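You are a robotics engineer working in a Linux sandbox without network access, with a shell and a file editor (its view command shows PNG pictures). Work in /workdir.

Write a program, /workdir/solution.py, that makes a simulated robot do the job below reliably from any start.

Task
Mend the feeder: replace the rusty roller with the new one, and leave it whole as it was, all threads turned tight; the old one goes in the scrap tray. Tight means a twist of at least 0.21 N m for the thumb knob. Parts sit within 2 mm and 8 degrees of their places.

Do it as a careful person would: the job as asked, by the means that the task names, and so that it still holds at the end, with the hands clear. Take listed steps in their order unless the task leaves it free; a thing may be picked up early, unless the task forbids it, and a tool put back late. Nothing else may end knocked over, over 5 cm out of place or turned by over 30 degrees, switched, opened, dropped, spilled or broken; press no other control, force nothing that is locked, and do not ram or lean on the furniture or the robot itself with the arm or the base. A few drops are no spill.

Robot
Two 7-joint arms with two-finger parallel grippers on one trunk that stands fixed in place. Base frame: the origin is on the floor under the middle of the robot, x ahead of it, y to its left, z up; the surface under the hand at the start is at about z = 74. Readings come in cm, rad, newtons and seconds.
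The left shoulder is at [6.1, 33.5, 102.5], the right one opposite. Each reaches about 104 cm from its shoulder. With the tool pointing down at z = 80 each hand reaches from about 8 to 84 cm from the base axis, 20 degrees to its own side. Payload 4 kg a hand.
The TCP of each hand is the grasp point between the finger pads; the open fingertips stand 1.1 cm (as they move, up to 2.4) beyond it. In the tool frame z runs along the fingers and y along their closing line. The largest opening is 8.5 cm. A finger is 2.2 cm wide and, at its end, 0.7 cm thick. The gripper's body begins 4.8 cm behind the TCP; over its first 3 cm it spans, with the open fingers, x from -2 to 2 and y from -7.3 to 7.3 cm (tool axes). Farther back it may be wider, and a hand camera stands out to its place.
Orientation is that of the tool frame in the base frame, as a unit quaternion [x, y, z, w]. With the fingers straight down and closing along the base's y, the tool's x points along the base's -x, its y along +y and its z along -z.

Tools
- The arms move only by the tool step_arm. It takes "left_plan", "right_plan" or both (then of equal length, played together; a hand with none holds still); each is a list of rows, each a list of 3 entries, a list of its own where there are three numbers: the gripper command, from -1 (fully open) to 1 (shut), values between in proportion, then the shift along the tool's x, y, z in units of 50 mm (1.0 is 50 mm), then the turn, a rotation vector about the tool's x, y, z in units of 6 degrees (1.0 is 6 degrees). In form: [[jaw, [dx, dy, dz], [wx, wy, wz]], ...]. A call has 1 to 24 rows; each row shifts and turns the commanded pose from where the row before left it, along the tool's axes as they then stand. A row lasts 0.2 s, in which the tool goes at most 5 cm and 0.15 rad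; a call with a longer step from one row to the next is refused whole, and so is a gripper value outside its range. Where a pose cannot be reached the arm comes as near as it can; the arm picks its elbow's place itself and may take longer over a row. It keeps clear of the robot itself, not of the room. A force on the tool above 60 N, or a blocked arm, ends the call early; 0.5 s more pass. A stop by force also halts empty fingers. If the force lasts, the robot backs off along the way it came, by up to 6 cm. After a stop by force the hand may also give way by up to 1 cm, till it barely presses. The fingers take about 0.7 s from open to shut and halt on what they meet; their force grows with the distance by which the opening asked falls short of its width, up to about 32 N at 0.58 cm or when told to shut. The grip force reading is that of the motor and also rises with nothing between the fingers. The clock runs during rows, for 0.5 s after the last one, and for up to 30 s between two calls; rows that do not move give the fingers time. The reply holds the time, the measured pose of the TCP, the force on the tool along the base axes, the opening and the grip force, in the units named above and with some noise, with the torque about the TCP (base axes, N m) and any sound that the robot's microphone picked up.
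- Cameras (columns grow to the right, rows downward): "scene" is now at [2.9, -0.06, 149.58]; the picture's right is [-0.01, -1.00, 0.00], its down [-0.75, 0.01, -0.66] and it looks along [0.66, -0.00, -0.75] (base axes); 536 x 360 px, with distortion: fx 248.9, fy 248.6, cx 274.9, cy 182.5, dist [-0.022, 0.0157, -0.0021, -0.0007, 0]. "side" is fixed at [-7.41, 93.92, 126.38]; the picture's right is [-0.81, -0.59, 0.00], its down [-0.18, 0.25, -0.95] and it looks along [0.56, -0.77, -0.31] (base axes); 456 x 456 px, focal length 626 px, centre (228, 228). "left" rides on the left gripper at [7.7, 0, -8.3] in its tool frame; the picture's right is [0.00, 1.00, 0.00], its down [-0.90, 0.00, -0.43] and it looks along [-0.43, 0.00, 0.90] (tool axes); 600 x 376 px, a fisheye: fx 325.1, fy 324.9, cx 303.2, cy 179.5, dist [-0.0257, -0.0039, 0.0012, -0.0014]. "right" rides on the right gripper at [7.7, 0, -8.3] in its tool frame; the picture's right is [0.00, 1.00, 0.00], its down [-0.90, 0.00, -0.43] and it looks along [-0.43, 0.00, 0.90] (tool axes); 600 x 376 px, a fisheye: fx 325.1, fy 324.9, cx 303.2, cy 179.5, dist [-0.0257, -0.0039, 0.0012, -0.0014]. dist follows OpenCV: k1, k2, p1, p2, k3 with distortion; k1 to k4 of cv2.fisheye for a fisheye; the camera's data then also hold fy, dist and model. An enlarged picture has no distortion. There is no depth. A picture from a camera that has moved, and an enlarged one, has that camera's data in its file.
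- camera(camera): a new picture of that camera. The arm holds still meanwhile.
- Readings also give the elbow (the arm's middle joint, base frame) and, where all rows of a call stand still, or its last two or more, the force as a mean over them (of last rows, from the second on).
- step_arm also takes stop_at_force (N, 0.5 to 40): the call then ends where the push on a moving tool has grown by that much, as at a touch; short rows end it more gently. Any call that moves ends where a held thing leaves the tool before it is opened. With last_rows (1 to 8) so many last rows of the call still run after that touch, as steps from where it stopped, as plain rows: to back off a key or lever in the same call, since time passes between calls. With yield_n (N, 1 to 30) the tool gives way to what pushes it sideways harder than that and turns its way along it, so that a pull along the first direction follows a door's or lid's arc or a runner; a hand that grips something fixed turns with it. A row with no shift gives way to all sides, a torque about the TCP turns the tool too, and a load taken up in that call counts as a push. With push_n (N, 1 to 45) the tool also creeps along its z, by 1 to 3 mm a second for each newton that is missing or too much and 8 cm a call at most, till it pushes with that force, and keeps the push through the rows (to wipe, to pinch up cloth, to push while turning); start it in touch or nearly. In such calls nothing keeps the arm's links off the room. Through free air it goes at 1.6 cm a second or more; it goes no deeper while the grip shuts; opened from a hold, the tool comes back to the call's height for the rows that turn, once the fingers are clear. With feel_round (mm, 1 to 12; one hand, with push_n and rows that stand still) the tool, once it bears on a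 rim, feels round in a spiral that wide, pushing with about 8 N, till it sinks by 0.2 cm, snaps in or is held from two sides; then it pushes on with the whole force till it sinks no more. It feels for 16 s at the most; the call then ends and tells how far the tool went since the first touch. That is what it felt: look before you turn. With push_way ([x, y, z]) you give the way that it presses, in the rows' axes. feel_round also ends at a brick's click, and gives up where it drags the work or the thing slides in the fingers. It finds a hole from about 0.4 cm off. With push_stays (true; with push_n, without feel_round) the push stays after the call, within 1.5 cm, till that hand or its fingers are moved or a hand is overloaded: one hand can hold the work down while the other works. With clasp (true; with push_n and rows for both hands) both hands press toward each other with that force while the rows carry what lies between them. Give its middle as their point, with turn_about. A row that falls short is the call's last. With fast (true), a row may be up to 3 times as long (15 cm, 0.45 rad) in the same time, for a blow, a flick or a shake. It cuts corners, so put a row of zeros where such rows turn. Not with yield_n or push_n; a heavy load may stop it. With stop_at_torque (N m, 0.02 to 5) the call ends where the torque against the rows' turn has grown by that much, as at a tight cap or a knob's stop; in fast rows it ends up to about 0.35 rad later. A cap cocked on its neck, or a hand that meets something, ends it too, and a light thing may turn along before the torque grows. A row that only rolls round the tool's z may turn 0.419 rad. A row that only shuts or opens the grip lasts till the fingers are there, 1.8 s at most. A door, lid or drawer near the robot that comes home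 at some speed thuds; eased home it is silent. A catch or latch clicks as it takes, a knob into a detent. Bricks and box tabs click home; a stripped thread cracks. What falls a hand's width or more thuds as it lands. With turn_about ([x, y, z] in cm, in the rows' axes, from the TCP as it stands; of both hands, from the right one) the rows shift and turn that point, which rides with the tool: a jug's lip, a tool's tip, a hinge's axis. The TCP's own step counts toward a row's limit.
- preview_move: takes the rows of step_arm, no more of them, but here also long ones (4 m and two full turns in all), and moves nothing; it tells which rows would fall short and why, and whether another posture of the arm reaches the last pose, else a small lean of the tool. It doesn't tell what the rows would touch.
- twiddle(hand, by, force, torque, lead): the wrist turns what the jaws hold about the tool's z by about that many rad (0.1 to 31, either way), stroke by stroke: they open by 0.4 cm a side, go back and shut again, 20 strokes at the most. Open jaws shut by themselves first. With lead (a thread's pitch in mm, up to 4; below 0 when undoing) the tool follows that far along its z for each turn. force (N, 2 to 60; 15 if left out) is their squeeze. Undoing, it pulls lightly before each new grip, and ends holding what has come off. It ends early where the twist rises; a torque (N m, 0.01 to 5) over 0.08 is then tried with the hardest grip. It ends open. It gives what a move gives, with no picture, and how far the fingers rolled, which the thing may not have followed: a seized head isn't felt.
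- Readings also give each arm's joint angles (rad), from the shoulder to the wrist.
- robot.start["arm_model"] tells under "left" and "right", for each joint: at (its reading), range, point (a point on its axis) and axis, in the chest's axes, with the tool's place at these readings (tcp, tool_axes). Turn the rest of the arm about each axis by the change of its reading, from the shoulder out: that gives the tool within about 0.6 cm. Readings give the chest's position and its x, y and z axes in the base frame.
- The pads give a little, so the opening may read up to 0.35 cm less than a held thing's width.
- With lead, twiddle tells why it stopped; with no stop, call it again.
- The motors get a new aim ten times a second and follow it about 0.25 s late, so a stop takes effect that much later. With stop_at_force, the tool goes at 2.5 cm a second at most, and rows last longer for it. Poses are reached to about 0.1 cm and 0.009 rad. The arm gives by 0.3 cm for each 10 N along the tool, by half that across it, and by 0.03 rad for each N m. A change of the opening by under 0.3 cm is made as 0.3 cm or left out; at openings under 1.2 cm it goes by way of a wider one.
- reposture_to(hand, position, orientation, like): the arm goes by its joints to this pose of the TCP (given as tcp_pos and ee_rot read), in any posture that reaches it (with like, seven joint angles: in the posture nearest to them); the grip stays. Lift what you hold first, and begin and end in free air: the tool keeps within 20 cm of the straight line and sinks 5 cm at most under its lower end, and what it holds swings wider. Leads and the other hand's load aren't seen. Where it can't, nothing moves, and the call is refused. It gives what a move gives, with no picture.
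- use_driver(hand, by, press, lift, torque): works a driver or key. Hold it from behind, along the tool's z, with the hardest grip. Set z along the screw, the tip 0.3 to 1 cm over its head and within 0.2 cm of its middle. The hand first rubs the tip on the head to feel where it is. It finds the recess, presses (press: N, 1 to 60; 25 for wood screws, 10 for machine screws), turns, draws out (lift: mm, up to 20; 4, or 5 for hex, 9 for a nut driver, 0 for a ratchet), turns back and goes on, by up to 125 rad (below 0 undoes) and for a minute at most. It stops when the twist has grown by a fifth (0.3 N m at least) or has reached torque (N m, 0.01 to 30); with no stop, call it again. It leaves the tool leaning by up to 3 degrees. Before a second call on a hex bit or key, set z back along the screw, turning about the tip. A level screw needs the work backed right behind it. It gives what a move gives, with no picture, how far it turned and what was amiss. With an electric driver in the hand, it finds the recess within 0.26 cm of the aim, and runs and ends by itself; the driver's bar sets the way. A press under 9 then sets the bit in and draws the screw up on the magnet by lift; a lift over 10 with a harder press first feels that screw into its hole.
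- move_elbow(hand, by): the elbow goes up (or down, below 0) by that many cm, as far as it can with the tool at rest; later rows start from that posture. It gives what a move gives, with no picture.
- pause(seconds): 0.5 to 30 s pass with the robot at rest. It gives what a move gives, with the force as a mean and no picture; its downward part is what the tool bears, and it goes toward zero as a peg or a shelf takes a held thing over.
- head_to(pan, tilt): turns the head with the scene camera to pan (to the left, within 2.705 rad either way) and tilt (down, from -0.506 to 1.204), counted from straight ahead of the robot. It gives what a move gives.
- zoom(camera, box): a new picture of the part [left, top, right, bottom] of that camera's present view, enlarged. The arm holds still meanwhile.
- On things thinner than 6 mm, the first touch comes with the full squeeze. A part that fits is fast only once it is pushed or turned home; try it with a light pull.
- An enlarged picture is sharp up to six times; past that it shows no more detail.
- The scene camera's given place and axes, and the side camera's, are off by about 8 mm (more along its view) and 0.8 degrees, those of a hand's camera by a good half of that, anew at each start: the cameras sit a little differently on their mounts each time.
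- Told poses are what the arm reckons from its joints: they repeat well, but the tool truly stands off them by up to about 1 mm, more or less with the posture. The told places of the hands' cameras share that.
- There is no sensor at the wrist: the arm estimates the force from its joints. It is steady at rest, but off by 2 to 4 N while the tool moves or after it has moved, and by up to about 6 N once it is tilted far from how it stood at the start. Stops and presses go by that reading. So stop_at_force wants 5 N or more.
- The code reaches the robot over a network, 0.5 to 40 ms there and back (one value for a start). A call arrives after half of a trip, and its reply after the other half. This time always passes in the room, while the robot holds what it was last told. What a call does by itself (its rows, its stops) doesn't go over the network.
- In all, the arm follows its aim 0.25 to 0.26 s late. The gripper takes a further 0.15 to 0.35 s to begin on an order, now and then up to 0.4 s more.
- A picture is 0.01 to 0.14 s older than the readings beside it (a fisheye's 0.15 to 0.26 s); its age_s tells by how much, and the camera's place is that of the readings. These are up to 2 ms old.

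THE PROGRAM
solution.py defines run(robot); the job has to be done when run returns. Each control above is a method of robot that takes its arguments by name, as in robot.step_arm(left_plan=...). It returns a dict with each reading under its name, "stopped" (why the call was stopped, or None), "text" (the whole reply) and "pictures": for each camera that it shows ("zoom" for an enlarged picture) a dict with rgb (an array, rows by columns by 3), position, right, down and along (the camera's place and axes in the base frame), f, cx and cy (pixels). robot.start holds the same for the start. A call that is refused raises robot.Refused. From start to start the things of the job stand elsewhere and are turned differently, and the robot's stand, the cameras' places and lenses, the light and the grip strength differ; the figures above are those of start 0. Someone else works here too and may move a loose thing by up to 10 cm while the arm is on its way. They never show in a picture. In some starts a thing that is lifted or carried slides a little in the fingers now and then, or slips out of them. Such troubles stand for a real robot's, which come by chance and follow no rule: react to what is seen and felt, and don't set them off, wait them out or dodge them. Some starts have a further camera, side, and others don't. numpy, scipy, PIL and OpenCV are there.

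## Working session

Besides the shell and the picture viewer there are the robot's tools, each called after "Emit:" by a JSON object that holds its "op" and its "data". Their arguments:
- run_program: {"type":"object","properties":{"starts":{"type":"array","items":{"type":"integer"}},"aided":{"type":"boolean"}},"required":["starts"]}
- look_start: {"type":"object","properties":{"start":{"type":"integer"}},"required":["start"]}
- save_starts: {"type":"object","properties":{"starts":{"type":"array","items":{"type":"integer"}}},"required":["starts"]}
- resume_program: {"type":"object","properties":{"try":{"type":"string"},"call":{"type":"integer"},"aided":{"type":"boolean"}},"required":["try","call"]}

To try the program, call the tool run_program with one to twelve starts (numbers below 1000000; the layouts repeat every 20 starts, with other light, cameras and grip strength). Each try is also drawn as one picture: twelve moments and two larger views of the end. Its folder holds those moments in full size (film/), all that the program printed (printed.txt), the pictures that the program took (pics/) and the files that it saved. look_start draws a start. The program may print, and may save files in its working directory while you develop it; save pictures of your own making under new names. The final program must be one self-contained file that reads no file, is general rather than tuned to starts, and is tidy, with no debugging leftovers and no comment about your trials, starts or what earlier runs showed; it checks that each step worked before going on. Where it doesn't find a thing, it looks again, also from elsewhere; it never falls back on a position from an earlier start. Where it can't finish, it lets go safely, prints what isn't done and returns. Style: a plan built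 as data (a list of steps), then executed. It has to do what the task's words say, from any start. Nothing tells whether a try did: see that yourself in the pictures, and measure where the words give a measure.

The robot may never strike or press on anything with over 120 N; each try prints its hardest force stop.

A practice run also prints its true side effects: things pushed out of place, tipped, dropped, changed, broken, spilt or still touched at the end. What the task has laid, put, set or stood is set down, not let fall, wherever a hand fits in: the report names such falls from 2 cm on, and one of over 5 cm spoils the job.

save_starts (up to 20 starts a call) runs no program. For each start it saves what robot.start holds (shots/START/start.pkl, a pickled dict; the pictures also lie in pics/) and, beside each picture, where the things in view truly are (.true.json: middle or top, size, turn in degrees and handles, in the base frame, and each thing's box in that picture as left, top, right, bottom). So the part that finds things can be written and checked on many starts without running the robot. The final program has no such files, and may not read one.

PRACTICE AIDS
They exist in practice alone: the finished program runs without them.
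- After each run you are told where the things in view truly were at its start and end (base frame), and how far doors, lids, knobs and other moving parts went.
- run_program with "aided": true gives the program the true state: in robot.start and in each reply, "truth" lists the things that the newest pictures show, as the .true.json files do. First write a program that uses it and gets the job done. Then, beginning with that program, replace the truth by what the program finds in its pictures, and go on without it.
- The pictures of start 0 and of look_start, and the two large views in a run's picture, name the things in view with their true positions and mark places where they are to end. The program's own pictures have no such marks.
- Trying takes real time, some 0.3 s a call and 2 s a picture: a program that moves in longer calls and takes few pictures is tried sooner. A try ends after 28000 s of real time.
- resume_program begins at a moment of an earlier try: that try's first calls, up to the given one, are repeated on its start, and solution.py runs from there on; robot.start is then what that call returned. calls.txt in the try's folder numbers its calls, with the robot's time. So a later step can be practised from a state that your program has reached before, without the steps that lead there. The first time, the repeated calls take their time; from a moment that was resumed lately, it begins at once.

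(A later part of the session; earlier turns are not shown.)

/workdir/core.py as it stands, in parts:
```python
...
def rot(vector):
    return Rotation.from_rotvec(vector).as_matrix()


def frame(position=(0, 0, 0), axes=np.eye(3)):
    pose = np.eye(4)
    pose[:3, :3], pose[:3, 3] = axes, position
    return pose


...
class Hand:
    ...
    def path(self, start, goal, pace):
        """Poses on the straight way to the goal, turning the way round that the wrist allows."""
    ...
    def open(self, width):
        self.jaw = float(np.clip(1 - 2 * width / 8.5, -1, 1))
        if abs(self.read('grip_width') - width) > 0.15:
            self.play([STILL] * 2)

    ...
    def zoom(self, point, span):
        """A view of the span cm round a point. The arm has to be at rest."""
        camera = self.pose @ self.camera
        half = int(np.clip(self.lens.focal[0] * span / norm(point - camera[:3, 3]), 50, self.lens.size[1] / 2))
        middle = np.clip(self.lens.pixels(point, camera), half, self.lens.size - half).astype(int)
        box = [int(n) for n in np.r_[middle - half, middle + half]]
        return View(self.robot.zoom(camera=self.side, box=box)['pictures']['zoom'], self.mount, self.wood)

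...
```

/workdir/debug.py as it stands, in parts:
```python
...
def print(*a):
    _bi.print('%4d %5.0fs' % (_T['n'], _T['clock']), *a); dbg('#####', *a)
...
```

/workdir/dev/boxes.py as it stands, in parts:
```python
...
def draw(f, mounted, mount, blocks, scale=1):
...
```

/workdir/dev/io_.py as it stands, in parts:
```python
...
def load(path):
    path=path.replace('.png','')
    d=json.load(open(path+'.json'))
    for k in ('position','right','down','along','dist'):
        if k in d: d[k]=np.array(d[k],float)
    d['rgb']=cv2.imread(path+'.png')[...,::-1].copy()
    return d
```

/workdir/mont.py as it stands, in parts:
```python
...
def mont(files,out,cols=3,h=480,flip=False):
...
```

```bash
cd /workdir && sed -n 820,1200p core.py; cat debug.py; cat lg.sh
```

```text
        tool = hand.pose
        view = hand.zoom((tool @ part.grip)[:3, 3], part.half[0] + 1.2)
        slack = (0.4, 0.1, 0.4, 0.02, 0.15, 0.15 if part.round else 0.02)
        pose, quality = part.shape.measure(view, [tool @ part.grip], 0.6, slack, tool[:3, :3])
        if quality < GOOD_FIT + 0.1:
            guesses = [tool @ frame(part.grip[:3, 3] + sunk * Z, rot(swing * Y) @ part.grip[:3, :3])
                       for sunk in (0, 0.4, 0.8) for swing in np.arange(-0.6, 0.7, 0.1)]
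            other = part.shape.measure(view, guesses, 1.2, slack, tool[:3, :3], tries=5)
            pose, quality = max((pose, quality), other, key=lambda fit: fit[1])
        if quality > GOOD_FIT - 0.1:
            part.grip = inverse(tool) @ pose

    # ---- picking up and setting down

    def spare_places(self, part):
        """Level poses on bare table, near the feeder and within the reach of both hands."""
        grid = plane(*WORK_AREA, self.table + part.half[2])
        room = self.room.copy()
        for other in self.parts + [self.tray]:
            if other is not part and other.pose is not None and not other.hand:
                room = np.minimum(room, norm(grid - other.pose[:3, 3], axis=-1) - other.half[0])
        stretch = [norm(grid - hand.shoulder + WRIST * Z, axis=-1) for hand in self.hands]
        cost = (norm(grid - self.bar.home[:3, 3], axis=-1) + 4 * (part.half[0] + 7 - room).clip(0)
                + 3 * (stretch[0] - 58).clip(0) + 3 * (42 - stretch[0]).clip(0)
                + (3 if part is self.rusty else 0.5) * (stretch[1] - 62).clip(0))
        place = grid[np.unravel_index(cost.argmin(), cost.shape)]
        return [frame(place, rot(yaw * Z)) for yaw in angles(12)]

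    def grips(self, part):
        """Poses of the part in the tool's axes, with the fingertips just short of its underside."""
        grips = []
        for lean in np.arange(-4, 5) * 0.13:
            aside = 0.65 * np.clip(lean / 0.8, -1, 1)
            height = 0.17 + (1.1 - abs(aside)) * abs(np.sin(lean)) - part.half[2]
            for yaw in angles(24 if part.round else 2):
                tip = frame(height * Z, rot(yaw * Z) @ rot(lean * Y) @ DOWN)
                grips.append(inverse(tip @ frame((aside, 0, -FINGERTIP))))
        return np.array(grips)

    def best_place(self, hand, part, grip, places):
        """The easiest of the places for a part held like this, and the effort that it takes."""
        poses = np.array(places) @ inverse(grip)
        effort = self.effort(hand, poses, part.width + 2 * PLAY, part)
        return places[effort.argmin()], effort.min()

    def best_grip(self, part, places, hands):
        """The hand and grip with which the part is best taken to one of the places, if there is one."""
        grips, best = self.grips(part), (np.inf, None, None)
        for hand in hands:
            taking = self.effort(hand, part.pose @ inverse(grips), part.width + 2 * PLAY, part)
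            for i in np.argsort(taking)[:60]:
                if taking[i] < best[0]:
                    effort = taking[i] + self.best_place(hand, part, grips[i], places)[1] + 2 * hand.parked
                    best = min(best, (effort, hand, grips[i]), key=lambda choice: choice[0])
        return best[1:]

    def reach_round(self, hand, part, grip):
        """Bring the open fingers round the part, after a last look at it."""
        self.travel(hand, raised(part.pose @ inverse(grip), HOVER))
        hand.open(part.width + 2 * PLAY)
        self.check(hand, part)
        goal = part.pose @ inverse(grip)
        hand.move(raised(goal, 2.2), pace=1.0)
        if hand.move(goal, pace=0.35, stop_at_force=8) and hand.pose[2, 3] > goal[2, 3] + 0.25:
            part.lost = True
            raise Trouble(f'the fingers met something on their way to the {part.name}')

    def lift(self, part):
        hand = part.hand
        hand.move(raised(hand.pose, part.entry), pace=0.4)
        hand.move(raised(hand.pose, HOVER - part.entry), pace=1.0, rest=3)
        self.check_grip(part)

    def pick_up(self, part, places, hands):
        hand, grip = self.best_grip(part, places, hands)
        if hand is None:
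            hand, grip = self.best_grip(part, self.spare_places(part), self.hands)
        if hand is None:
            part.lost = True
            raise Trouble(f'the {part.name} cannot be gripped as it lies')
        self.reach_round(hand, part, grip)
        hand.open(0)
        if abs(hand.read('grip_width') - part.width) > 0.4:
            part.lost = True
            raise Trouble(f'the fingers have missed the {part.name}')
        hand.hold(part)
        self.lift(part)

    def bring(self, part, places, hands):
        """Hold the part over the best of the places and return that; if need be, take it anew from the table."""
        for _ in range(3):
            if not part.hand:
                self.pick_up(part, places, hands)
            hand = part.hand
            place, effort = self.best_place(hand, part, part.grip, places)
            if hand in hands and np.isfinite(effort):
                self.travel(hand, raised(place @ inverse(part.grip), HOVER))
                self.check_grip(part)
                return place
            self.put_on_table(part)
        raise Trouble(f'the {part.name} cannot be brought to its place')

    def release(self, part):
        hand = part.hand
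        hand.let_go()
        hand.open(part.width + 2 * PLAY)
        hand.move(raised(hand.pose, HOVER), pace=1.0, rest=3)

    def set_down(self, part, place):
        """Lower the part till it stands on its place, and let go."""
        hand = part.hand
        goal = place @ inverse(part.grip)
        hand.move(raised(goal, 3.0), pace=1.0)
        if not hand.move(raised(goal, 0.3), pace=0.4, stop_at_force=8):
            hand.move(raised(goal, -0.3), pace=0.08, stop_at_force=5)
        if hand.pose[2, 3] > goal[2, 3] + 0.4:
            self.room[norm(plane(*WORK_AREA, place[2, 3]) - place[:3, 3], axis=-1) < 4] = 0
            raise Trouble(f'something is in the way of the {part.name}')
        self.release(part)

    def put_on_table(self, part):
        hand = part.hand
        place, effort = self.best_place(hand, part, part.grip, self.spare_places(part))
        if not np.isfinite(effort):
            raise Trouble(f'the {part.name} cannot be set down as it is held')
        self.travel(hand, raised(place @ inverse(part.grip), HOVER))
        self.check_grip(part)
        self.set_down(part, place)
        self.check(hand, part)

    def thread_on(self, part, seat):
        """Lower the part over its pins or shaft till it sits, and let go; if it catches, lift it and aim anew."""
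        hand = part.hand
        for attempt in range(4):
            goal = seat @ inverse(part.grip)
            hand.move(raised(goal, part.entry + 0.4), pace=0.5)
            hand.settle(raised(goal, part.entry + 0.1))
            options = {'yield_n': 2} if attempt % 2 else {}
            hand.move(raised(goal, -0.25), pace=0.12, stop_at_force=8 + 3 * attempt, **options)
            if hand.pose[2, 3] < goal[2, 3] + 0.25:
                return self.release(part)
            hand.move(raised(hand.pose, part.entry + 0.5), pace=0.4, rest=3)
            self.check_grip(part)
        self.put_on_table(part)
        raise Trouble(f'the {part.name} does not go on')

    # ---- the steps of the plan

    def view_bar(self, hand, guess):
        """Views of the mounted bar from near and far and from two sides, and its fit in each."""
        views, poses = [], []
        for distance, roll in ((24, 0.6), (17, 0.6), (17, 2.2), (23, 2.2)):
            if not self.look(guess[:3, 3], distance, [hand], roll):
                continue
            view = hand.zoom(guess[:3, 3], 8 if views else 10)
            turns = np.arange(-0.15, 0.16, 0.05)
            pose, _ = self.bar.shape.measure(view, [spun(guess, turn) for turn in turns], 4, (1, 1, 1, 0.03, 0.03, 0.1))
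            ends = [view.map('red', carry(end, plane(np.arange(4, 5.7, 0.2), np.arange(-1, 1.1, 0.2), 1.8))).mean()
                    for end in self.bar.alike(pose)]
            pose, quality = BAR_BESIDE_KNOB.refine(view, self.bar.alike(pose)[np.argmax(ends)], NEARLY_LEVEL,
                                                   np.eye(3), (0.15, 0.08, 0.05, 0.05))
            if quality > GOOD_FIT and max(ends) > 0.4:
                views.append(view)
                poses.append(pose)
                guess = frame((*pose[:2, 3], guess[2, 3]), rot(heading(pose[:3, 0]) * Z))
            elif not views:
                break
        return views, poses, guess

    def place_feeder(self, mounted):
        self.table = mounted[2, 3] - BAR_HEIGHT
        self.feeder = [Box(mounted, (x0, y0, -BAR_HEIGHT), (x1, y1, top)) for x0, x1, y0, y1, top in FEEDER_BLOCKS]
        for part in self.parts:
            part.home = mounted @ frame(part.seat)
        for part in (self.knob, self.bar, self.rusty):
            part.pose, part.lost = part.home, False

    def feel_knob(self, hand):
        """How much higher than believed the knob's top is, by a touch with shut fingers."""
        top = frame(self.knob.home[:3, 3] + (self.knob.half[2] + FINGERTIP) * Z, hand_axes(yaw_and_lean(hand.pose)[0]))
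        self.travel(hand, raised(top, 4))
        hand.open(0)
        hand.move(raised(top, 1.5), pace=1.0)
        touched = hand.move(raised(top, -1.5), pace=0.08, stop_at_force=5)
        error = hand.pose[2, 3] - top[2, 3]
        hand.move(raised(top, 4), pace=1.0)
        if not touched:
            raise Trouble('the knob was not felt')
        return error + 0.03

    def survey(self):
        """Find the feeder, and calibrate the cameras on its bar."""
        right, left = self.hands
        for hand in self.hands:
            hand.tuck_elbow()
            hand.open(8.5)
        for overview in self.overviews(self.bar):
            if self.room is None:
                scene, self.leaflets = overview, find_leaflets(overview, self.table)
            for _, spot in find_spots(overview, self.bar, self.table + BAR_HEIGHT, lambda grid: True):
                views, poses, mounted = self.view_bar(right, spot)
                if len(views) >= 3:
                    break
            else:
                continue
            break
        else:
            raise Trouble('the feeder was not found')
        self.place_feeder(calibrate(BAR_BESIDE_KNOB, views, poses, mounted, 1.0)[1])
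        right.mount, mounted = calibrate(BAR_BESIDE_KNOB, views, poses, raised(self.bar.home, self.feel_knob(right)), 1e-3)
        self.place_feeder(mounted)

        views, poses, _ = self.view_bar(left, mounted)
        if len(views) >= 3:
            left.mount = calibrate(BAR_BESIDE_KNOB, views, poses, mounted, 1e-3)[0]

        seen = self.bar.shape.slide(scene, [mounted], 4)[0]
        self.scene_mount[:3] += (mounted[:3, 3] - seen[:3, 3]) @ scene.pose[:3, :3]
        scene = self.scene()
        self.leaflets = find_leaflets(scene, self.table)
        bare = np.uint8(scene.map('wood', plane(*WORK_AREA, self.table)) > 0.5)
        bare = cv2.morphologyEx(bare, cv2.MORPH_CLOSE, np.ones((4, 4)), borderValue=0)
        self.room = cv2.distanceTransform(bare, cv2.DIST_L2, 5) * 0.25

    def grip_on_stud(self):
        """Bring a hand round the knob with its axis on the stud's, and return it."""
        knob, hand = self.knob, self.hands[0]
        grips = np.array([grip for grip in self.grips(knob) if grip[2, 2] < -0.9999]) @ frame(-0.15 * Z)
        seat = raised(knob.home, knob.pose[2, 3] - knob.home[2, 3])
        grip = grips[self.effort(hand, seat @ inverse(grips), knob.width + 2 * PLAY, knob).argmin()]
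        self.travel(hand, raised(seat @ inverse(grip), HOVER))
        hand.open(knob.width + 2 * PLAY)
        self.check(hand, knob)
        if not self.on_stud():
            raise Trouble('the knob is not on its stud')
        goal = seat @ inverse(grip)
        if hand.move(goal, pace=0.4, stop_at_force=8) and hand.pose[2, 3] > goal[2, 3] + 0.25:
            raise Trouble('the fingers met something on their way to the knob')
        hand.settle(goal)
        return hand

    def on_stud(self):
        shift = self.knob.pose[:3, 3] - self.knob.home[:3, 3]
        return not self.knob.hand and norm(shift[:2]) < 0.4 and shift[2] < THREAD + 0.5 and tilt(self.knob.pose) < 0.25

    def unscrew(self, knob):
        self.find(knob)
        if not self.on_stud():
            return
        hand = self.grip_on_stud()
        start = hand.pose
        for _ in range(6):
            stopped = hand.twiddle(-1, 0.6)
            knob.pose = raised(knob.pose, hand.pose[2, 3] - start[2, 3])
            start = hand.pose
            if 'come off' in stopped:
                hand.hold(knob)
                hand.play([STILL])
                return self.lift(knob)
        raise Trouble('the knob does not come off')

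    def put_aside(self, part):
        self.find(part)
        if not part.hand:
            if part.pose[2, 3] < self.table + 2:
                return
            self.pick_up(part, self.spare_places(part), self.hands)
        self.put_on_table(part)

    def note_shaft(self, roller):
        """The old roller's square hole shows how the shaft is turned."""
        hand = self.look(roller.home[:3, 3], 15, self.hands[:1])
        view = hand.zoom(roller.home[:3, 3], 3.5)
        pose, quality = roller.shape.measure(view, [spun(roller.home, a) for a in roller.headings()], 0.5, LEVEL)
        if quality < GOOD_FIT or norm(pose[:3, 3] - roller.home[:3, 3]) > 0.3:
            raise Trouble('the rusty roller is not seen on its shaft')
        roller.pose = self.new.home = frame(roller.home[:3, 3], rot(heading(pose[:3, 0]) * Z))

    def in_tray(self, part):
        inside = abs(carry(inverse(self.tray.pose), part.pose[:3, 3])) < self.tray.half - (1.5, 1.5, 0)
        return not part.hand and inside.all()

    def scrap(self, part):
        self.find(self.tray)
        self.find(part)
        if self.in_tray(part):
            return
        floor = self.tray.pose[:3, 3] * [1, 1, 0] + (self.table + TRAY_FLOOR + part.half[2]) * Z
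        place = self.bring(part, [frame(floor, rot(yaw * Z)) for yaw in angles(24)], self.hands)
        hand = part.hand
        self.check(hand, self.tray, good=0.3)
        place[:2, 3] = self.tray.pose[:2, 3]
        self.set_down(part, place)
        self.check(hand, part, good=0.35)

    def mount(self, part):
        seat = raised(part.home, THREAD) if part is self.knob else part.home
        self.find(part)
        if not (self.on_stud() if part is self.knob else part.is_at(seat)):
            seat = self.bring(part, [seat] if part is self.bar else part.alike(seat), self.hands[:1])
            hand = part.hand
            self.thread_on(part, seat)
            self.check(hand, part)
            if not (self.on_stud() if part is self.knob else part.is_at(seat, 0.2)):
                raise Trouble(f'the {part.name} is not on its seat')

    def finger_tight(self, hand):
        """Turn the knob on with the hardest grip, till the fingers slip, and return the twist that it took."""
        tool = hand.pose
        hand.open(self.knob.width + 2 * PLAY)
        hand.move(spun(tool, hand.sign * (hand.roll(tool) - 1.2)))
        idle = hand.twists(6, 6 * DEGREE).mean()
        hand.open(0)
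        twist = np.sort(hand.twists(12, 11 * DEGREE))[-4:].mean() - idle
        hand.open(self.knob.width + 2 * PLAY)
        return twist

    def tighten(self, knob):
        self.mount(knob)
        hand = self.grip_on_stud()
        hand.open(0)
        hand.play([STILL] * 4, push_n=4)
        for _ in range(7):
            if hand.twiddle(1, 0.3) and self.finger_tight(hand) > TIGHT:
                break
        else:
            raise Trouble('the knob does not come tight')
        knob.pose = knob.home
        hand.move(raised(hand.pose, HOVER), pace=1.0, rest=3)
        self.check(hand, knob)
        if not knob.is_at(knob.home, 0.3):
            raise Trouble('the knob has not come down on the bar')

    def withdraw(self):
        for hand in self.hands:
            if not hand.parked:
                self.park(hand)

    # ---- when a step goes wrong

    def back_off(self):
        """Lift any hand that is down among the things."""
        for hand in self.hands:
            if hand.parked:
                continue
            if not hand.part:
                hand.open(max(hand.read('grip_width') + 2 * PLAY * (hand.jaw == 1), 4.25 * (1 - hand.jaw)))
            if self.gaps(hand.pose[None], hand.outline()).min() < 3:
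                hand.move(raised(hand.pose, 3.5), pace=0.6)

    def give_up(self):
        for part in self.parts:
            if part.hand:
                self.put_on_table(part)
        self.withdraw()


Step = namedtuple('Step', 'text action part')

PLAN = [
    Step('find the feeder', Job.survey, None),
    Step('unscrew the knob', Job.unscrew, 'knob'),
    Step('put the knob aside', Job.put_aside, 'knob'),
    Step('put the bar aside', Job.put_aside, 'bar'),
    Step('see how the shaft is turned', Job.note_shaft, 'rusty'),
    Step('put the rusty roller in the scrap tray', Job.scrap, 'rusty'),
    Step('put the new roller on the shaft', Job.mount, 'new'),
    Step('put the bar back', Job.mount, 'bar'),
    Step('put the knob back and turn it tight', Job.tighten, 'knob'),
    Step('take the hands away', Job.withdraw, None),
]
TRIES = 6


def attempt(job, action, *arguments, tries=TRIES):
    """Carry out an action, starting it over after each trouble; tell whether it got done."""
    for number in range(tries):
        try:
            if number:
                job.back_off()
            action(job, *arguments)


# ======== practice hooks ========
import time as _time, pickle as _pickle, builtins as _bi, sys as _sys
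_log = open('log.txt', 'w')
_T = {'truth': {}, 'n': 0, 'clock': 0, 'elbow': 0, 't0': _time.time()}
_NAMES = {'knob': 'thumb knob', 'bar': 'keeper bar'}
def dbg(*a):
    _log.write(' '.join(str(x) for x in a) + '\n'); _log.flush()
def print(*a):
    _bi.print('%4d %5.0fs' % (_T['n'], _T['clock']), *a); dbg('#####', *a)
def _p(T):
    return '%s yaw %.1f tilt %.1f' % (T[:3, 3].round(2), np.degrees(heading(T[:3, 0])), np.degrees(tilt(T)))
class _Robot:
    def __init__(s, r): s.r, s.start, s.Refused = r, r.start, r.Refused
    def __getattr__(s, name):
        def f(**kw):
            try: out = getattr(s.r, name)(**kw)
            except s.r.Refused as e:
                dbg('REFUSED', name, e); raise
            _T['n'] += 1; _T['clock'] = out.get('clock', _T['clock'])
            for t in out.get('truth', []):
                if 'centre' in t: _T['truth'][t['name']] = (t, _T['n'])
            side = kw.get('hand') or ('left' if 'left_plan' in kw else 'right' if 'right_plan' in kw else None)
            if side:
                T = frame(out[side + '_tcp_pos'], Rotation.from_quat(out[side + '_ee_rot']).as_matrix()); y, l = yaw_and_lean(T)
                _T['elbow'] = min(_T['elbow'], out['right_elbow'][1])
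                extra = [x for x in out['text'].split('\n') if not x.startswith(('clock', 'left_', 'right_', 'chest', 'head pan', 'stopped', 'hardest', 'stops so', 'left joints', 'right joints'))]
                dbg(_T['n'], '%.0fs' % out['clock'], name[:7], side[0], len(kw.get(side + '_plan', [])), {k: v for k, v in kw.items() if k not in ('hand', 'left_plan', 'right_plan')} or '',
                    T[:3, 3], 'yaw %.1f' % np.degrees(y), np.degrees(l[:2]).round(1), 'F', out[side + '_ft_force'], 'w', out[side + '_grip_width'], 'g', out[side + '_gripper_force'], 'tq', out[side + '_ft_torque'][2], 'j7 %.1f' % out[side + '_joint angles'][6], 'el %.0f' % out[side + '_elbow'][1], (out['stopped'] or '')[:90], extra or '')
            else:
                dbg(_T['n'], name, kw.get('camera'))
            return out
        return f
_measure = Shape.measure
def _m(self, view, guesses, *a, **k):
    t = _time.time(); pose, q = _measure(self, view, guesses, *a, **k)
    dbg('     fit', self.tint, len(guesses), 'q %.2f' % q, _p(pose), '%.1fs' % (_time.time() - t))
    im = np.clip(view.rgb[..., ::-1] * (130.0 / view.wood[2]), 0, 255).astype(np.uint8).copy()
    m = self.match(view, pose, 0.04)
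    if m:
        for u, w, d in zip(view.pixels(carry(pose, m.points)), m.weights, m.misses(pose)):
            cv2.circle(im, tuple(int(c) for c in np.round(u * 16)), 18, (0, 255, 0) if w > 0.5 and abs(d) < 0.03 else (255, 0, 255), -1, cv2.LINE_AA, 4)
    cv2.putText(im, '%d %s q %.2f' % (_T['n'], _sys._getframe(1).f_code.co_name, q), (5, 50), 0, 0.9, (0, 255, 255), 2)
    cv2.imwrite('fit_%03d_%d.jpg' % (_T['n'], len(guesses)), im)
    _T.setdefault('fits', []).append(dict(n=_T['n'], tint=self.tint, edges=len(self.points), guesses=guesses, args=a, kw=k, pose=pose, q=q, wood=view.wood, cam=view.pose, who=_sys._getframe(1).f_code.co_name))
    return pose, q
Shape.measure = _m
def _truth(part, pose):
    t = _T['truth'].get(_NAMES.get(part.name, part.name))
    if t and t[1] == _T['n']:
        t = t[0]; per = 360 / (part.turns or 360)
        dbg('     ERR', part.name, (pose[:3, 3] - t['centre']).round(2), 'yaw %.1f' % ((np.degrees(heading(pose[:3, 0])) - t['yaw'] + per / 2) % per - per / 2), 'true', t['centre'], t['yaw'], 'tilt', t['tilt'])
def _wrap(name, after):
    f = getattr(Job, name)
    def g(self, *a, **k):
        out = f(self, *a, **k); after(self, out, *a); return out
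    setattr(Job, name, g)
_wrap('check', lambda j, o, h, p, *a: _truth(p, p.pose))
_wrap('find', lambda j, o, p: _truth(p, p.pose) if not p.hand else 0)
def _grip(j, o, p):
    dbg('     grip', p.grip[:3, 3].round(2), 'axis', np.degrees(p.grip[:2, 2]).round(1), 'yaw %.1f' % np.degrees(heading(p.grip[:3, 0]))); _truth(p, p.hand.pose @ p.grip)
_wrap('check_grip', _grip)
_wrap('place_feeder', lambda j, o, m: dbg('     feeder', _p(m), 'mount', j.hands[0].mount.round(3)))
_wrap('spots', lambda j, o, v, p: dbg('     spots', p.name, [s[:3, 3].round(1) for s in o]))
_wrap('finger_tight', lambda j, o, h: print('twist %.2f' % o))
_leaf = find_leaflets
def find_leaflets(view, table):
    out = _leaf(view, table); dbg('     leaflets', [(_p(inverse(b.into)), b.low[0].round(1), b.high[0].round(1)) for b in out]); return out
_run = run
def run(robot):
    try: _run(_Robot(robot))
    finally:
        _pickle.dump(_T.get('fits'), open('fits.pkl', 'wb'))
        print('elbow min', _T['elbow'], 'real %.0f s' % (_time.time() - _T['t0']))
#!/bin/sh
# lg.sh run_dir from to
awk -v a=$2 -v b=$3 '/^[0-9]+ /{n=$1} n>=a && n<=b' runs/$1/log.txt | sed 's/step_ar //; s/; the commanded pose.*//; s/{.stop_at_force.: \([0-9]*\)}/sf\1/; s/ g [0-9.]* tq [-0-9.]*//' | cut -c1-${4:-170}
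```

```bash
cd /workdir && sed -n 1195,1220p core.py; ls runs | tail -50; ls dev exp; cat dev/io_.py; python3 - <<'E'
import pickle
s=pickle.load(open('shots/0/start.pkl','rb'))
print(s.keys())
import json
print(json.dumps(s['arm_model'])[:2500])
E
```

```text
    """Carry out an action, starting it over after each trouble; tell whether it got done."""
    for number in range(tries):
        try:
            if number:
                job.back_off()
            action(job, *arguments)
            return True
        except (Trouble, job.robot.Refused) as trouble:
            print(f'  {trouble}')
    return False


def run(robot):
    job = Job(robot)
    for number, step in enumerate(PLAN):
        print(step.text)
        if not attempt(job, step.action, *([getattr(job, step.part)] if step.part else [])):
            attempt(job, Job.back_off, tries=1)
            attempt(job, Job.give_up, tries=3)
            print('Not done: ' + '; '.join(left.text for left in PLAN[number:]))
            return
    print('The feeder is mended.')
002_start0
003_start0
004_start0
005_start0
006_start0
007_start0
008_start0
009_start0
009_start15
009_start3
009_start6
010_start0
011_start0
012_start14
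012_start5
013_start4
014_start4
015_start4
016_start4
017_start20
017_start21
017_start22
017_start23
017_start25
017_start26
018_start27
018_start28
018_start29
018_start30
018_start31
018_start32
018_start33
018_start34
018_start35
018_start36
018_start38
018_start39
019_start4
dev:
D0.npy
boxes.py
col.py
io_.py
m0.npy
m15.npy
m3.npy
m6.npy
motion.py
t1.py
t2.py
t3.py
t4.py
t5.py
t6.py
t7.py
tri.py
v0.py
v1.py
vision.py

exp:
geo.py
tight.py
import json, cv2, numpy as np
def load(path):
    path=path.replace('.png','')
    d=json.load(open(path+'.json'))
    for k in ('position','right','down','along','dist'):
        if k in d: d[k]=np.array(d[k],float)
    d['rgb']=cv2.imread(path+'.png')[...,::-1].copy()
    return d
dict_keys(['stopped', 'text', 'clock', 'left_tcp_pos', 'left_ee_rot', 'left_ft_force', 'left_ft_torque', 'left_grip_width', 'left_gripper_force', 'left_joint angles', 'left_elbow', 'right_tcp_pos', 'right_ee_rot', 'right_ft_force', 'right_ft_torque', 'right_grip_width', 'right_gripper_force', 'right_joint angles', 'right_elbow', 'chest position', 'chest axes', 'head pan, tilt', 'pictures', 'arm_model'])
{"left": {"at": [0.15062, 0.25761, -0.39078, 1.33588, 0.09582, 1.56731, 2.61293], "range": [[-3.05433, 3.05433], [-2.19911, 2.19911], [-3.05433, 3.05433], [0.03491, 2.53073], [-3.05433, 3.05433], [-2.04204, 2.04204], [-3.05433, 3.05433]], "point": [[6.0, 33.0, -12.84], [6.08, 33.53, 0.0], [11.47, 33.36, 20.34], [16.45, 32.01, 40.75], [34.11, 20.92, 40.73], [43.24, 15.55, 40.69], [43.22, 15.52, 23.94]], "axis": [[0.0, 0.0, -1.0], [0.1501, 0.9887, 0.0], [0.2518, -0.0382, 0.967], [0.5029, 0.8589, -0.097], [0.8628, -0.5056, -0.0039], [0.5056, 0.8628, -0.0014], [-0.0011, -0.001, -1.0]], "slides": [false, false, false, false, false, false, false], "tcp": [43.2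, 15.5, 9.74], "tool_axes": [[-1.0, 0.0014, 0.0011], [0.0014, 1.0, -0.001], [-0.0011, -0.001, -1.0]]}, "right": {"at": [-0.48834, 0.54332, -1.19468, 1.38125, 0.50475, 1.54497, 2.47715], "range": [[-3.05433, 3.05433], [-2.19911, 2.19911], [-3.05433, 3.05433], [0.03491, 2.53073], [-3.05433, 3.05433], [-2.04204, 2.04204], [-3.05433, 3.05433]], "point": [[6.0, -33.0, -12.84], [5.75, -33.47, 0.0], [15.05, -39.14, 18.01], [24.32, -43.8, 36.32], [40.39, -30.51, 36.11], [48.72, -23.97, 35.84], [48.75, -23.99, 19.09]], "axis": [[0.0, 0.0, 1.0], [0.4692, 0.8831, 0.0], [-0.4565, 0.2426, -0.856], [-0.5308, 0.6979, 0.4808], [-0.7872, -0.6161, 0.0252], [-0.6164, 0.7874, -0.0029], [-0.0024, 0.0019, 1.0]], "slides": [false, false, false, false, false, false, false], "tcp": [48.78, -24.02, 4.89], "tool_axes": [[-1.0, 0.0002, -0.0024], [0.0003, 1.0, -0.0019], [0.0024, -0.0019, -1.0]]}}
```

```bash
cd /workdir && cat exp/geo.py; cat dev/boxes.py; cat runs/019_start4/printed.txt | head -30; ./lg.sh 018_start29 1 8 220; ./lg.sh 018_start34 1 8 220
```

```text
import pickle
def run(robot):
    st = dict(robot.start); 
    s0 = pickle.load(open('/workdir/shots/4/start.pkl', 'rb')) if False else None
    r = robot.step_arm(right_plan=[[-1, [0,0,0],[0,0,0]]]*3)
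    def pose(r): return frame(r['right_tcp_pos'], Rotation.from_quat(r['right_ee_rot']).as_matrix())
    cam = frame((7.7, 0, -8.3), np.column_stack([[0,1,0],[-0.9,0,-0.43],[-0.43,0,0.9]]))
    for target, yaw, lean, dist in [((55,-6,78), -90, (0,0,0), 26), ((56,5,78), -90, (0,0,0), 24), ((55,-4,78), 0, (0,0,0), 26), ((55,0,78), -170, (0,0,0), 26), ((54,4,77), -170, (0,-0.6,0), 26), ((55,-6,78), -170, (0,-0.6,0), 24), ((55,-6,78), -90, (0.7,0,0), 24)]:
        a = hand_axes(np.radians(yaw), np.array(lean, float))
        sight = cam[:3, 3] + dist * (np.cos(0.26) * Z - np.sin(0.26) * X)
        goal = frame(np.array(target) - a @ sight, a)
        try:
            r = robot.reposture_to(hand='right', position=list(goal[:3,3]), orientation=list(Rotation.from_matrix(a).as_quat()), like=[0.4,0.5,0,1.5,0,1.1,float(np.pi+np.radians(yaw)-0.4)])
        except robot.Refused as e:
            print(e); continue
        print(r['clock'], r['right_tcp_pos'], goal[:3,3].round(2), r['right_joint angles'], r['right_elbow'], r['stopped'])
        robot.step_arm(right_plan=[[-1, [0,0,0],[0,0,0]]]*3)
        robot.zoom(camera='right', box=[130, 0, 480, 290])
import sys; sys.path[:0]=['/workdir','/workdir/dev']
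from core import *
from io_ import *
import json, mont
def draw(f, mounted, mount, blocks, scale=1):
    p = load(f); v = View(p, np.array(mount)); im = cv2.resize(np.clip(p['rgb'][..., ::-1]*1.3,0,255).astype(np.uint8), None, fx=scale, fy=scale, interpolation=cv2.INTER_CUBIC)
    for b in blocks:
        x0,x1,y0,y1,top = b[:5]; bot = b[5] if len(b)>5 else -7.3
        c = np.array([(x,y,z) for z in (top,bot) for x,y in ((x0,y0),(x1,y0),(x1,y1),(x0,y1))])
        for i,j in [(0,1),(1,2),(2,3),(3,0)]:
            pts = (v.pixels(carry(mounted, np.linspace(c[i],c[j],20)))+0.5)*scale-0.5
            cv2.polylines(im,[np.round(pts*16).astype(np.int32)],False,(0,255,0),1,cv2.LINE_AA,4)
    return im
if __name__ == '__main__':
    import glob
    fs = sorted(glob.glob('/workdir/runs/019_start4/pics/*zoom.png'))[-7:]
    mounted = frame((51.22,-5.98,81.3), rot(np.radians(-90.1)*Z))
    mont.mont([draw(f, mounted, [0.13,-0.275,-0.255,0,-0.001,0.001], FEEDER_BLOCKS) for f in fs[:6]], '/workdir/v/a.png', 3, 600)
373.5 [55.04, -6.95, 94.85] [55.   -7.02 94.83] [0.607, 0.661, 0.229, 1.239, -0.147, 1.26, 1.192] [27.58, -18.59, 135.6] None
376.3 [56.03, 3.51, 92.78] [56.    3.47 92.89] [0.782, 0.852, 0.379, 0.96, -0.29, 1.379, 1.101] [28.99, -10.99, 129.99] None
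382.0 [56.04, -4.03, 94.84] [56.02 -4.   94.83] [0.344, 0.747, -0.372, 1.121, 0.255, 1.318, 2.454] [33.0, -24.0, 133.49] None
391.8 [54.02, -0.18, 94.81] [54.   -0.18 94.83] [0.735, 0.731, 0.284, 1.117, -0.192, 1.323, -0.298] [27.29, -14.52, 133.71] None
396.6 [43.65, 3.75, 90.33] [43.67  3.82 90.32] [1.421, 0.546, 0.504, 1.902, 0.562, 0.483, -1.316] [9.9, -11.18, 138.32] None
399.1 [45.34, -6.32, 89.48] [45.35 -6.27 89.44] [1.37, 0.463, 0.653, 2.152, 0.698, 0.241, -1.306] [10.49, -14.39, 140.01] None
410.2 [54.99, -16.75, 88.39] [ 55.   -16.76  88.41] [-0.375, 0.766, -0.485, 1.655, -0.497, 0.855, 1.925] [32.71, -44.19, 133.0] None
1 2s move_el r 0 {'by': 15} [ 43.53 -32.59 108.06] yaw 0.0 [ 0.  -0.1] F [-0.4, 1.0, -1.2] w 8.53 j7 2.9 el -39  ['right hand out of reach, approached as far as the arm can: row 1']
2 3s move_el r 0 {'by': 15} [ 43.52 -32.6  108.06] yaw 0.0 [ 0.  -0.1] F [-0.4, 1.1, -1.2] w 8.53 j7 2.9 el -39  ['right hand out of reach, approached as far as the arm can: row 1']
3 7s r 17  [ 41.42 -34.76  97.  ] yaw -90.2 [0.  0.2] F [-0.5, -0.6, -0.5] w 8.53 j7 1.5 el -38  
4 8s move_el r 0 {'by': 15} [ 41.42 -34.76  97.  ] yaw -90.2 [0.1 0.2] F [-0.6, -0.6, -0.5] w 8.53 j7 1.5 el -38  ['right hand out of reach, approached as far as the arm can: row 1']
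5 12s l 17  [41.05 35.53 97.04] yaw 89.8 [0.2 0.1] F [0.0, -2.1, -1.5] w 8.53 j7 1.6 el 35  
6 zoom scene
     leaflets [('[72.5   7.75 74.  ] yaw -107.2 tilt 22.9', np.float64(-19.1), np.float64(24.8))]
7 13s move_el r 0 {'by': 15} [ 41.42 -34.76  97.  ] yaw -90.2 [0.1 0.2] F [-0.8, 0.0, -0.1] w 8.53 j7 1.5 el -38  ['right hand out of reach, approached as far as the arm can: row 1']
8 16s r 16  [53.07 -9.86 96.2 ] yaw -7.6 [-0.1 -0.3] F [-0.3, -0.1, -1.0] w 8.53 j7 2.1 el -34  
1 2s move_el r 0 {'by': 15} [ 40.22 -36.59 111.59] yaw -0.1 [-0.  -0.1] F [-1.7, -2.3, 0.0] w 8.51 j7 2.9 el -43  ['right hand out of reach, approached as far as the arm can: row 1']
2 3s move_el r 0 {'by': 15} [ 40.23 -36.59 111.59] yaw 0.0 [ 0.  -0.1] F [0.2, -0.1, -1.2] w 8.51 j7 3.0 el -41  ['right hand out of reach, approached as far as the arm can: row 1']
3 7s r 17  [ 41.41 -34.82  96.97] yaw -89.9 [0.2 0. ] F [0.4, -0.3, -1.0] w 8.51 j7 1.4 el -41  
4 8s move_el r 0 {'by': 15} [ 41.41 -34.8   96.98] yaw -89.9 [0.2 0. ] F [1.7, -0.5, 1.2] w 8.51 j7 1.5 el -38  ['right hand out of reach, approached as far as the arm can: row 1']
5 12s l 17  [41.06 35.51 97.1 ] yaw 89.8 [-0.1  0.2] F [-0.1, -1.4, 0.2] w 8.51 j7 1.6 el 35  
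6 zoom scene
     leaflets [('[82.  -4.5 74. ] yaw -87.3 tilt 22.9', np.float64(-21.5), np.float64(21.5)), ('[83.5  59.75 74.  ] yaw -123.0 tilt 22.9', np.float64(-14.3), np.float64(19.1))]
7 16s r 15  [ 58.3  -15.9   96.04] yaw -15.6 [-0.2  0. ] F [-0.2, 0.7, 0.5] w 8.51 j7 2.2 el -36  
8 zoom right
     fit yellow 7 q 0.75 [ 55.89 -16.57  81.7 ] yaw 90.1 tilt 0.4 0.1s
```

```bash
cd /workdir && python3 - <<'E'
import pickle, numpy as np
for i in range(20):
    s=pickle.load(open(f'shots/{i}/start.pkl','rb'))
    print(i, s['left_tcp_pos'], s['left_joint angles'], s['left_elbow'][1], '|', s['right_tcp_pos'], s['right_joint angles'], s['right_elbow'][1], s['chest position'])
E
```

```text
0 [43.2, 15.53, 112.22] [0.15, 0.258, -0.391, 1.335, 0.096, 1.567, 2.613] 32.0 | [48.79, -24.01, 107.36] [-0.489, 0.543, -1.196, 1.381, 0.504, 1.545, 2.477] -43.77 [0.0, 0.0, 102.48]
1 [44.45, 11.61, 104.86] [0.093, 0.384, -0.607, 1.445, 0.22, 1.381, 2.433] 32.21 | [41.04, -20.75, 110.69] [-0.508, 0.293, -1.126, 1.491, 0.265, 1.522, 2.527] -39.39 [-0.01, -0.01, 102.48]
2 [45.14, 8.39, 112.31] [0.356, 0.382, -0.33, 1.157, 0.12, 1.621, 2.484] 28.11 | [43.85, -32.12, 105.21] [-0.899, 0.654, -1.604, 1.616, 0.654, 1.555, 2.416] -53.39 [0.01, -0.0, 102.47]
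3 [37.53, 2.43, 102.08] [0.707, 0.339, -0.084, 1.529, 0.03, 1.274, 2.346] 24.39 | [46.6, -40.65, 104.91] [0.614, 0.401, 1.171, 1.576, -0.374, 1.412, -2.553] -23.99 [0.02, -0.0, 102.49]
4 [42.99, 16.46, 111.58] [0.096, 0.246, -0.431, 1.375, 0.101, 1.541, 2.623] 32.6 | [41.66, -19.4, 107.04] [-0.307, 0.271, -0.869, 1.567, 0.209, 1.4, 2.564] -37.01 [-0.0, 0.0, 102.47]
5 [37.33, 4.47, 103.65] [0.412, 0.325, -0.449, 1.534, 0.143, 1.314, 2.267] 28.29 | [43.57, -32.47, 111.86] [-0.909, 0.469, -1.466, 1.438, 0.469, 1.642, 2.632] -48.29 [0.0, -0.0, 102.46]
6 [47.86, 25.66, 106.1] [-0.403, 0.394, -0.853, 1.459, 0.298, 1.422, 2.688] 39.9 | [51.81, -16.41, 102.04] [-0.084, 0.548, -0.735, 1.346, 0.365, 1.384, 2.498] -35.49 [0.01, -0.01, 102.46]
7 [52.0, 15.58, 102.12] [0.077, 0.504, -0.473, 1.328, 0.225, 1.363, 2.599] 32.12 | [44.17, -31.72, 105.33] [-0.88, 0.646, -1.588, 1.607, 0.653, 1.553, 2.416] -52.91 [-0.02, -0.0, 102.48]
8 [44.68, 11.19, 104.15] [0.089, 0.403, -0.632, 1.449, 0.241, 1.367, 2.409] 32.21 | [48.08, -25.32, 103.62] [-0.562, 0.576, -1.239, 1.508, 0.546, 1.447, 2.449] -45.8 [-0.0, 0.01, 102.48]
9 [51.79, 16.51, 104.04] [-0.03, 0.511, -0.637, 1.299, 0.298, 1.426, 2.553] 34.29 | [47.65, -26.17, 104.7] [-0.607, 0.578, -1.293, 1.497, 0.553, 1.482, 2.45] -46.62 [-0.0, -0.01, 102.48]
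10 [51.37, 17.68, 103.4] [-0.03, 0.483, -0.578, 1.346, 0.26, 1.388, 2.599] 34.2 | [49.13, -23.24, 103.28] [-0.386, 0.497, -0.963, 1.47, 0.41, 1.388, 2.546] -41.09 [-0.01, 0.01, 102.5]
11 [43.98, 13.39, 110.42] [0.124, 0.314, -0.504, 1.335, 0.15, 1.529, 2.527] 32.02 | [42.01, -18.8, 109.73] [-0.375, 0.318, -1.033, 1.473, 0.272, 1.501, 2.489] -38.4 [-0.01, 0.01, 102.47]
12 [42.32, 18.08, 107.57] [0.054, 0.225, -0.424, 1.529, 0.094, 1.407, 2.656] 33.09 | [42.11, -18.38, 110.9] [-0.351, 0.321, -1.026, 1.429, 0.272, 1.543, 2.482] -38.2 [-0.0, -0.02, 102.49]
13 [43.53, 14.84, 105.32] [0.145, 0.295, -0.412, 1.511, 0.119, 1.36, 2.574] 31.91 | [46.86, -27.45, 103.04] [-0.66, 0.569, -1.293, 1.569, 0.552, 1.424, 2.468] -47.41 [0.01, -0.0, 102.5]
14 [54.0, 6.17, 111.89] [0.4, 0.627, -0.278, 0.766, 0.164, 1.765, 2.548] 23.99 | [46.46, -42.09, 103.2] [0.419, 0.342, 0.888, 1.604, -0.267, 1.325, -2.634] -27.81 [0.0, -0.01, 102.5]
15 [43.64, 14.54, 106.75] [0.061, 0.311, -0.545, 1.466, 0.161, 1.408, 2.531] 32.91 | [38.17, -25.65, 112.04] [2.11, -0.457, 1.33, 1.609, 0.445, 1.641, 2.368] -47.98 [0.01, 0.0, 102.46]
16 [44.55, 11.37, 108.43] [0.182, 0.354, -0.487, 1.346, 0.162, 1.482, 2.484] 31.0 | [48.8, -23.96, 105.96] [-0.466, 0.517, -1.108, 1.419, 0.459, 1.482, 2.513] -42.89 [-0.0, 0.0, 102.49]
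17 [48.43, 24.65, 104.41] [-0.541, 0.595, -1.267, 1.471, 0.567, 1.487, 2.421] 45.83 | [42.76, -16.97, 107.02] [-0.173, 0.309, -0.792, 1.511, 0.22, 1.414, 2.51] -35.78 [0.0, 0.02, 102.47]
18 [40.62, 21.56, 110.55] [0.033, 0.14, -0.333, 1.525, 0.045, 1.485, 2.775] 33.4 | [43.17, -15.72, 111.43] [0.005, 0.281, -0.59, 1.36, 0.152, 1.548, 2.562] -33.6 [-0.02, 0.01, 102.49]
19 [42.06, 18.79, 111.59] [-0.463, 0.4, -1.262, 1.414, 0.38, 1.595, 2.377] 40.99 | [48.93, -23.63, 102.17] [-0.454, 0.55, -1.089, 1.504, 0.49, 1.384, 2.477] -43.19 [-0.01, -0.0, 102.48]
```

```bash
cd /workdir && cat mont.py && python3 - <<'E'
import sys; sys.path[:0]=['/workdir','/workdir/dev']
from boxes import *
import glob
B=((-8.4,8.4,-3.1,9.8,-6.8),(-7.05,7.05,-2.9,9.5,-2.7),(-16.8,-7,4.1,8.5,-2.7),(3.8, 7.5, 1.4, 2.7, -0.4),(-7.5, -3.8, 1.4, 2.7, -0.4),(-1.2,1.2,-1.2,1.2,-1.9),(-1.9,1.4,5.3,8.6,-0.3),(-6.3,-1.5,3.8,6.8,-1.7),(1.0,5.8,7.2,9.8,-1.7))
fs = sorted(glob.glob('/workdir/runs/019_start4/pics/*zoom.png'))[-7:]
mounted = frame((51.22,-5.98,81.3), rot(np.radians(-90.1)*Z))
mont.mont([draw(f, mounted, [0.13,-0.275,-0.255,0,-0.001,0.001], B) for f in [fs[0],fs[1],fs[4],fs[6]]], '/workdir/v/a.png', 2, 500)
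E
```

```text
import sys,cv2,numpy as np,glob
def mont(files,out,cols=3,h=480,flip=False):
    ims=[]
    for f in files:
        im=cv2.imread(f) if isinstance(f,str) else f
        if flip: im=im[::-1,::-1].copy()
        im=cv2.resize(im,(int(im.shape[1]*h/im.shape[0]),h),interpolation=cv2.INTER_AREA if im.shape[0]>h else cv2.INTER_CUBIC)
        if isinstance(f,str): cv2.putText(im,'/'.join(f.split('/')[-3::2])[:-4],(4,14),0,0.45,(0,255,255),1)
        ims.append(im)
    W=max(i.shape[1] for i in ims)
    ims=[np.pad(i,((0,0),(0,W-i.shape[1]),(0,0))) for i in ims]
    while len(ims)%cols: ims.append(np.zeros_like(ims[0]))
    cv2.imwrite(out,np.vstack([np.hstack(ims[i:i+cols]) for i in range(0,len(ims),cols)]))
if __name__=='__main__':
    mont(sys.argv[4:],sys.argv[1],int(sys.argv[2]),int(sys.argv[3]))
```

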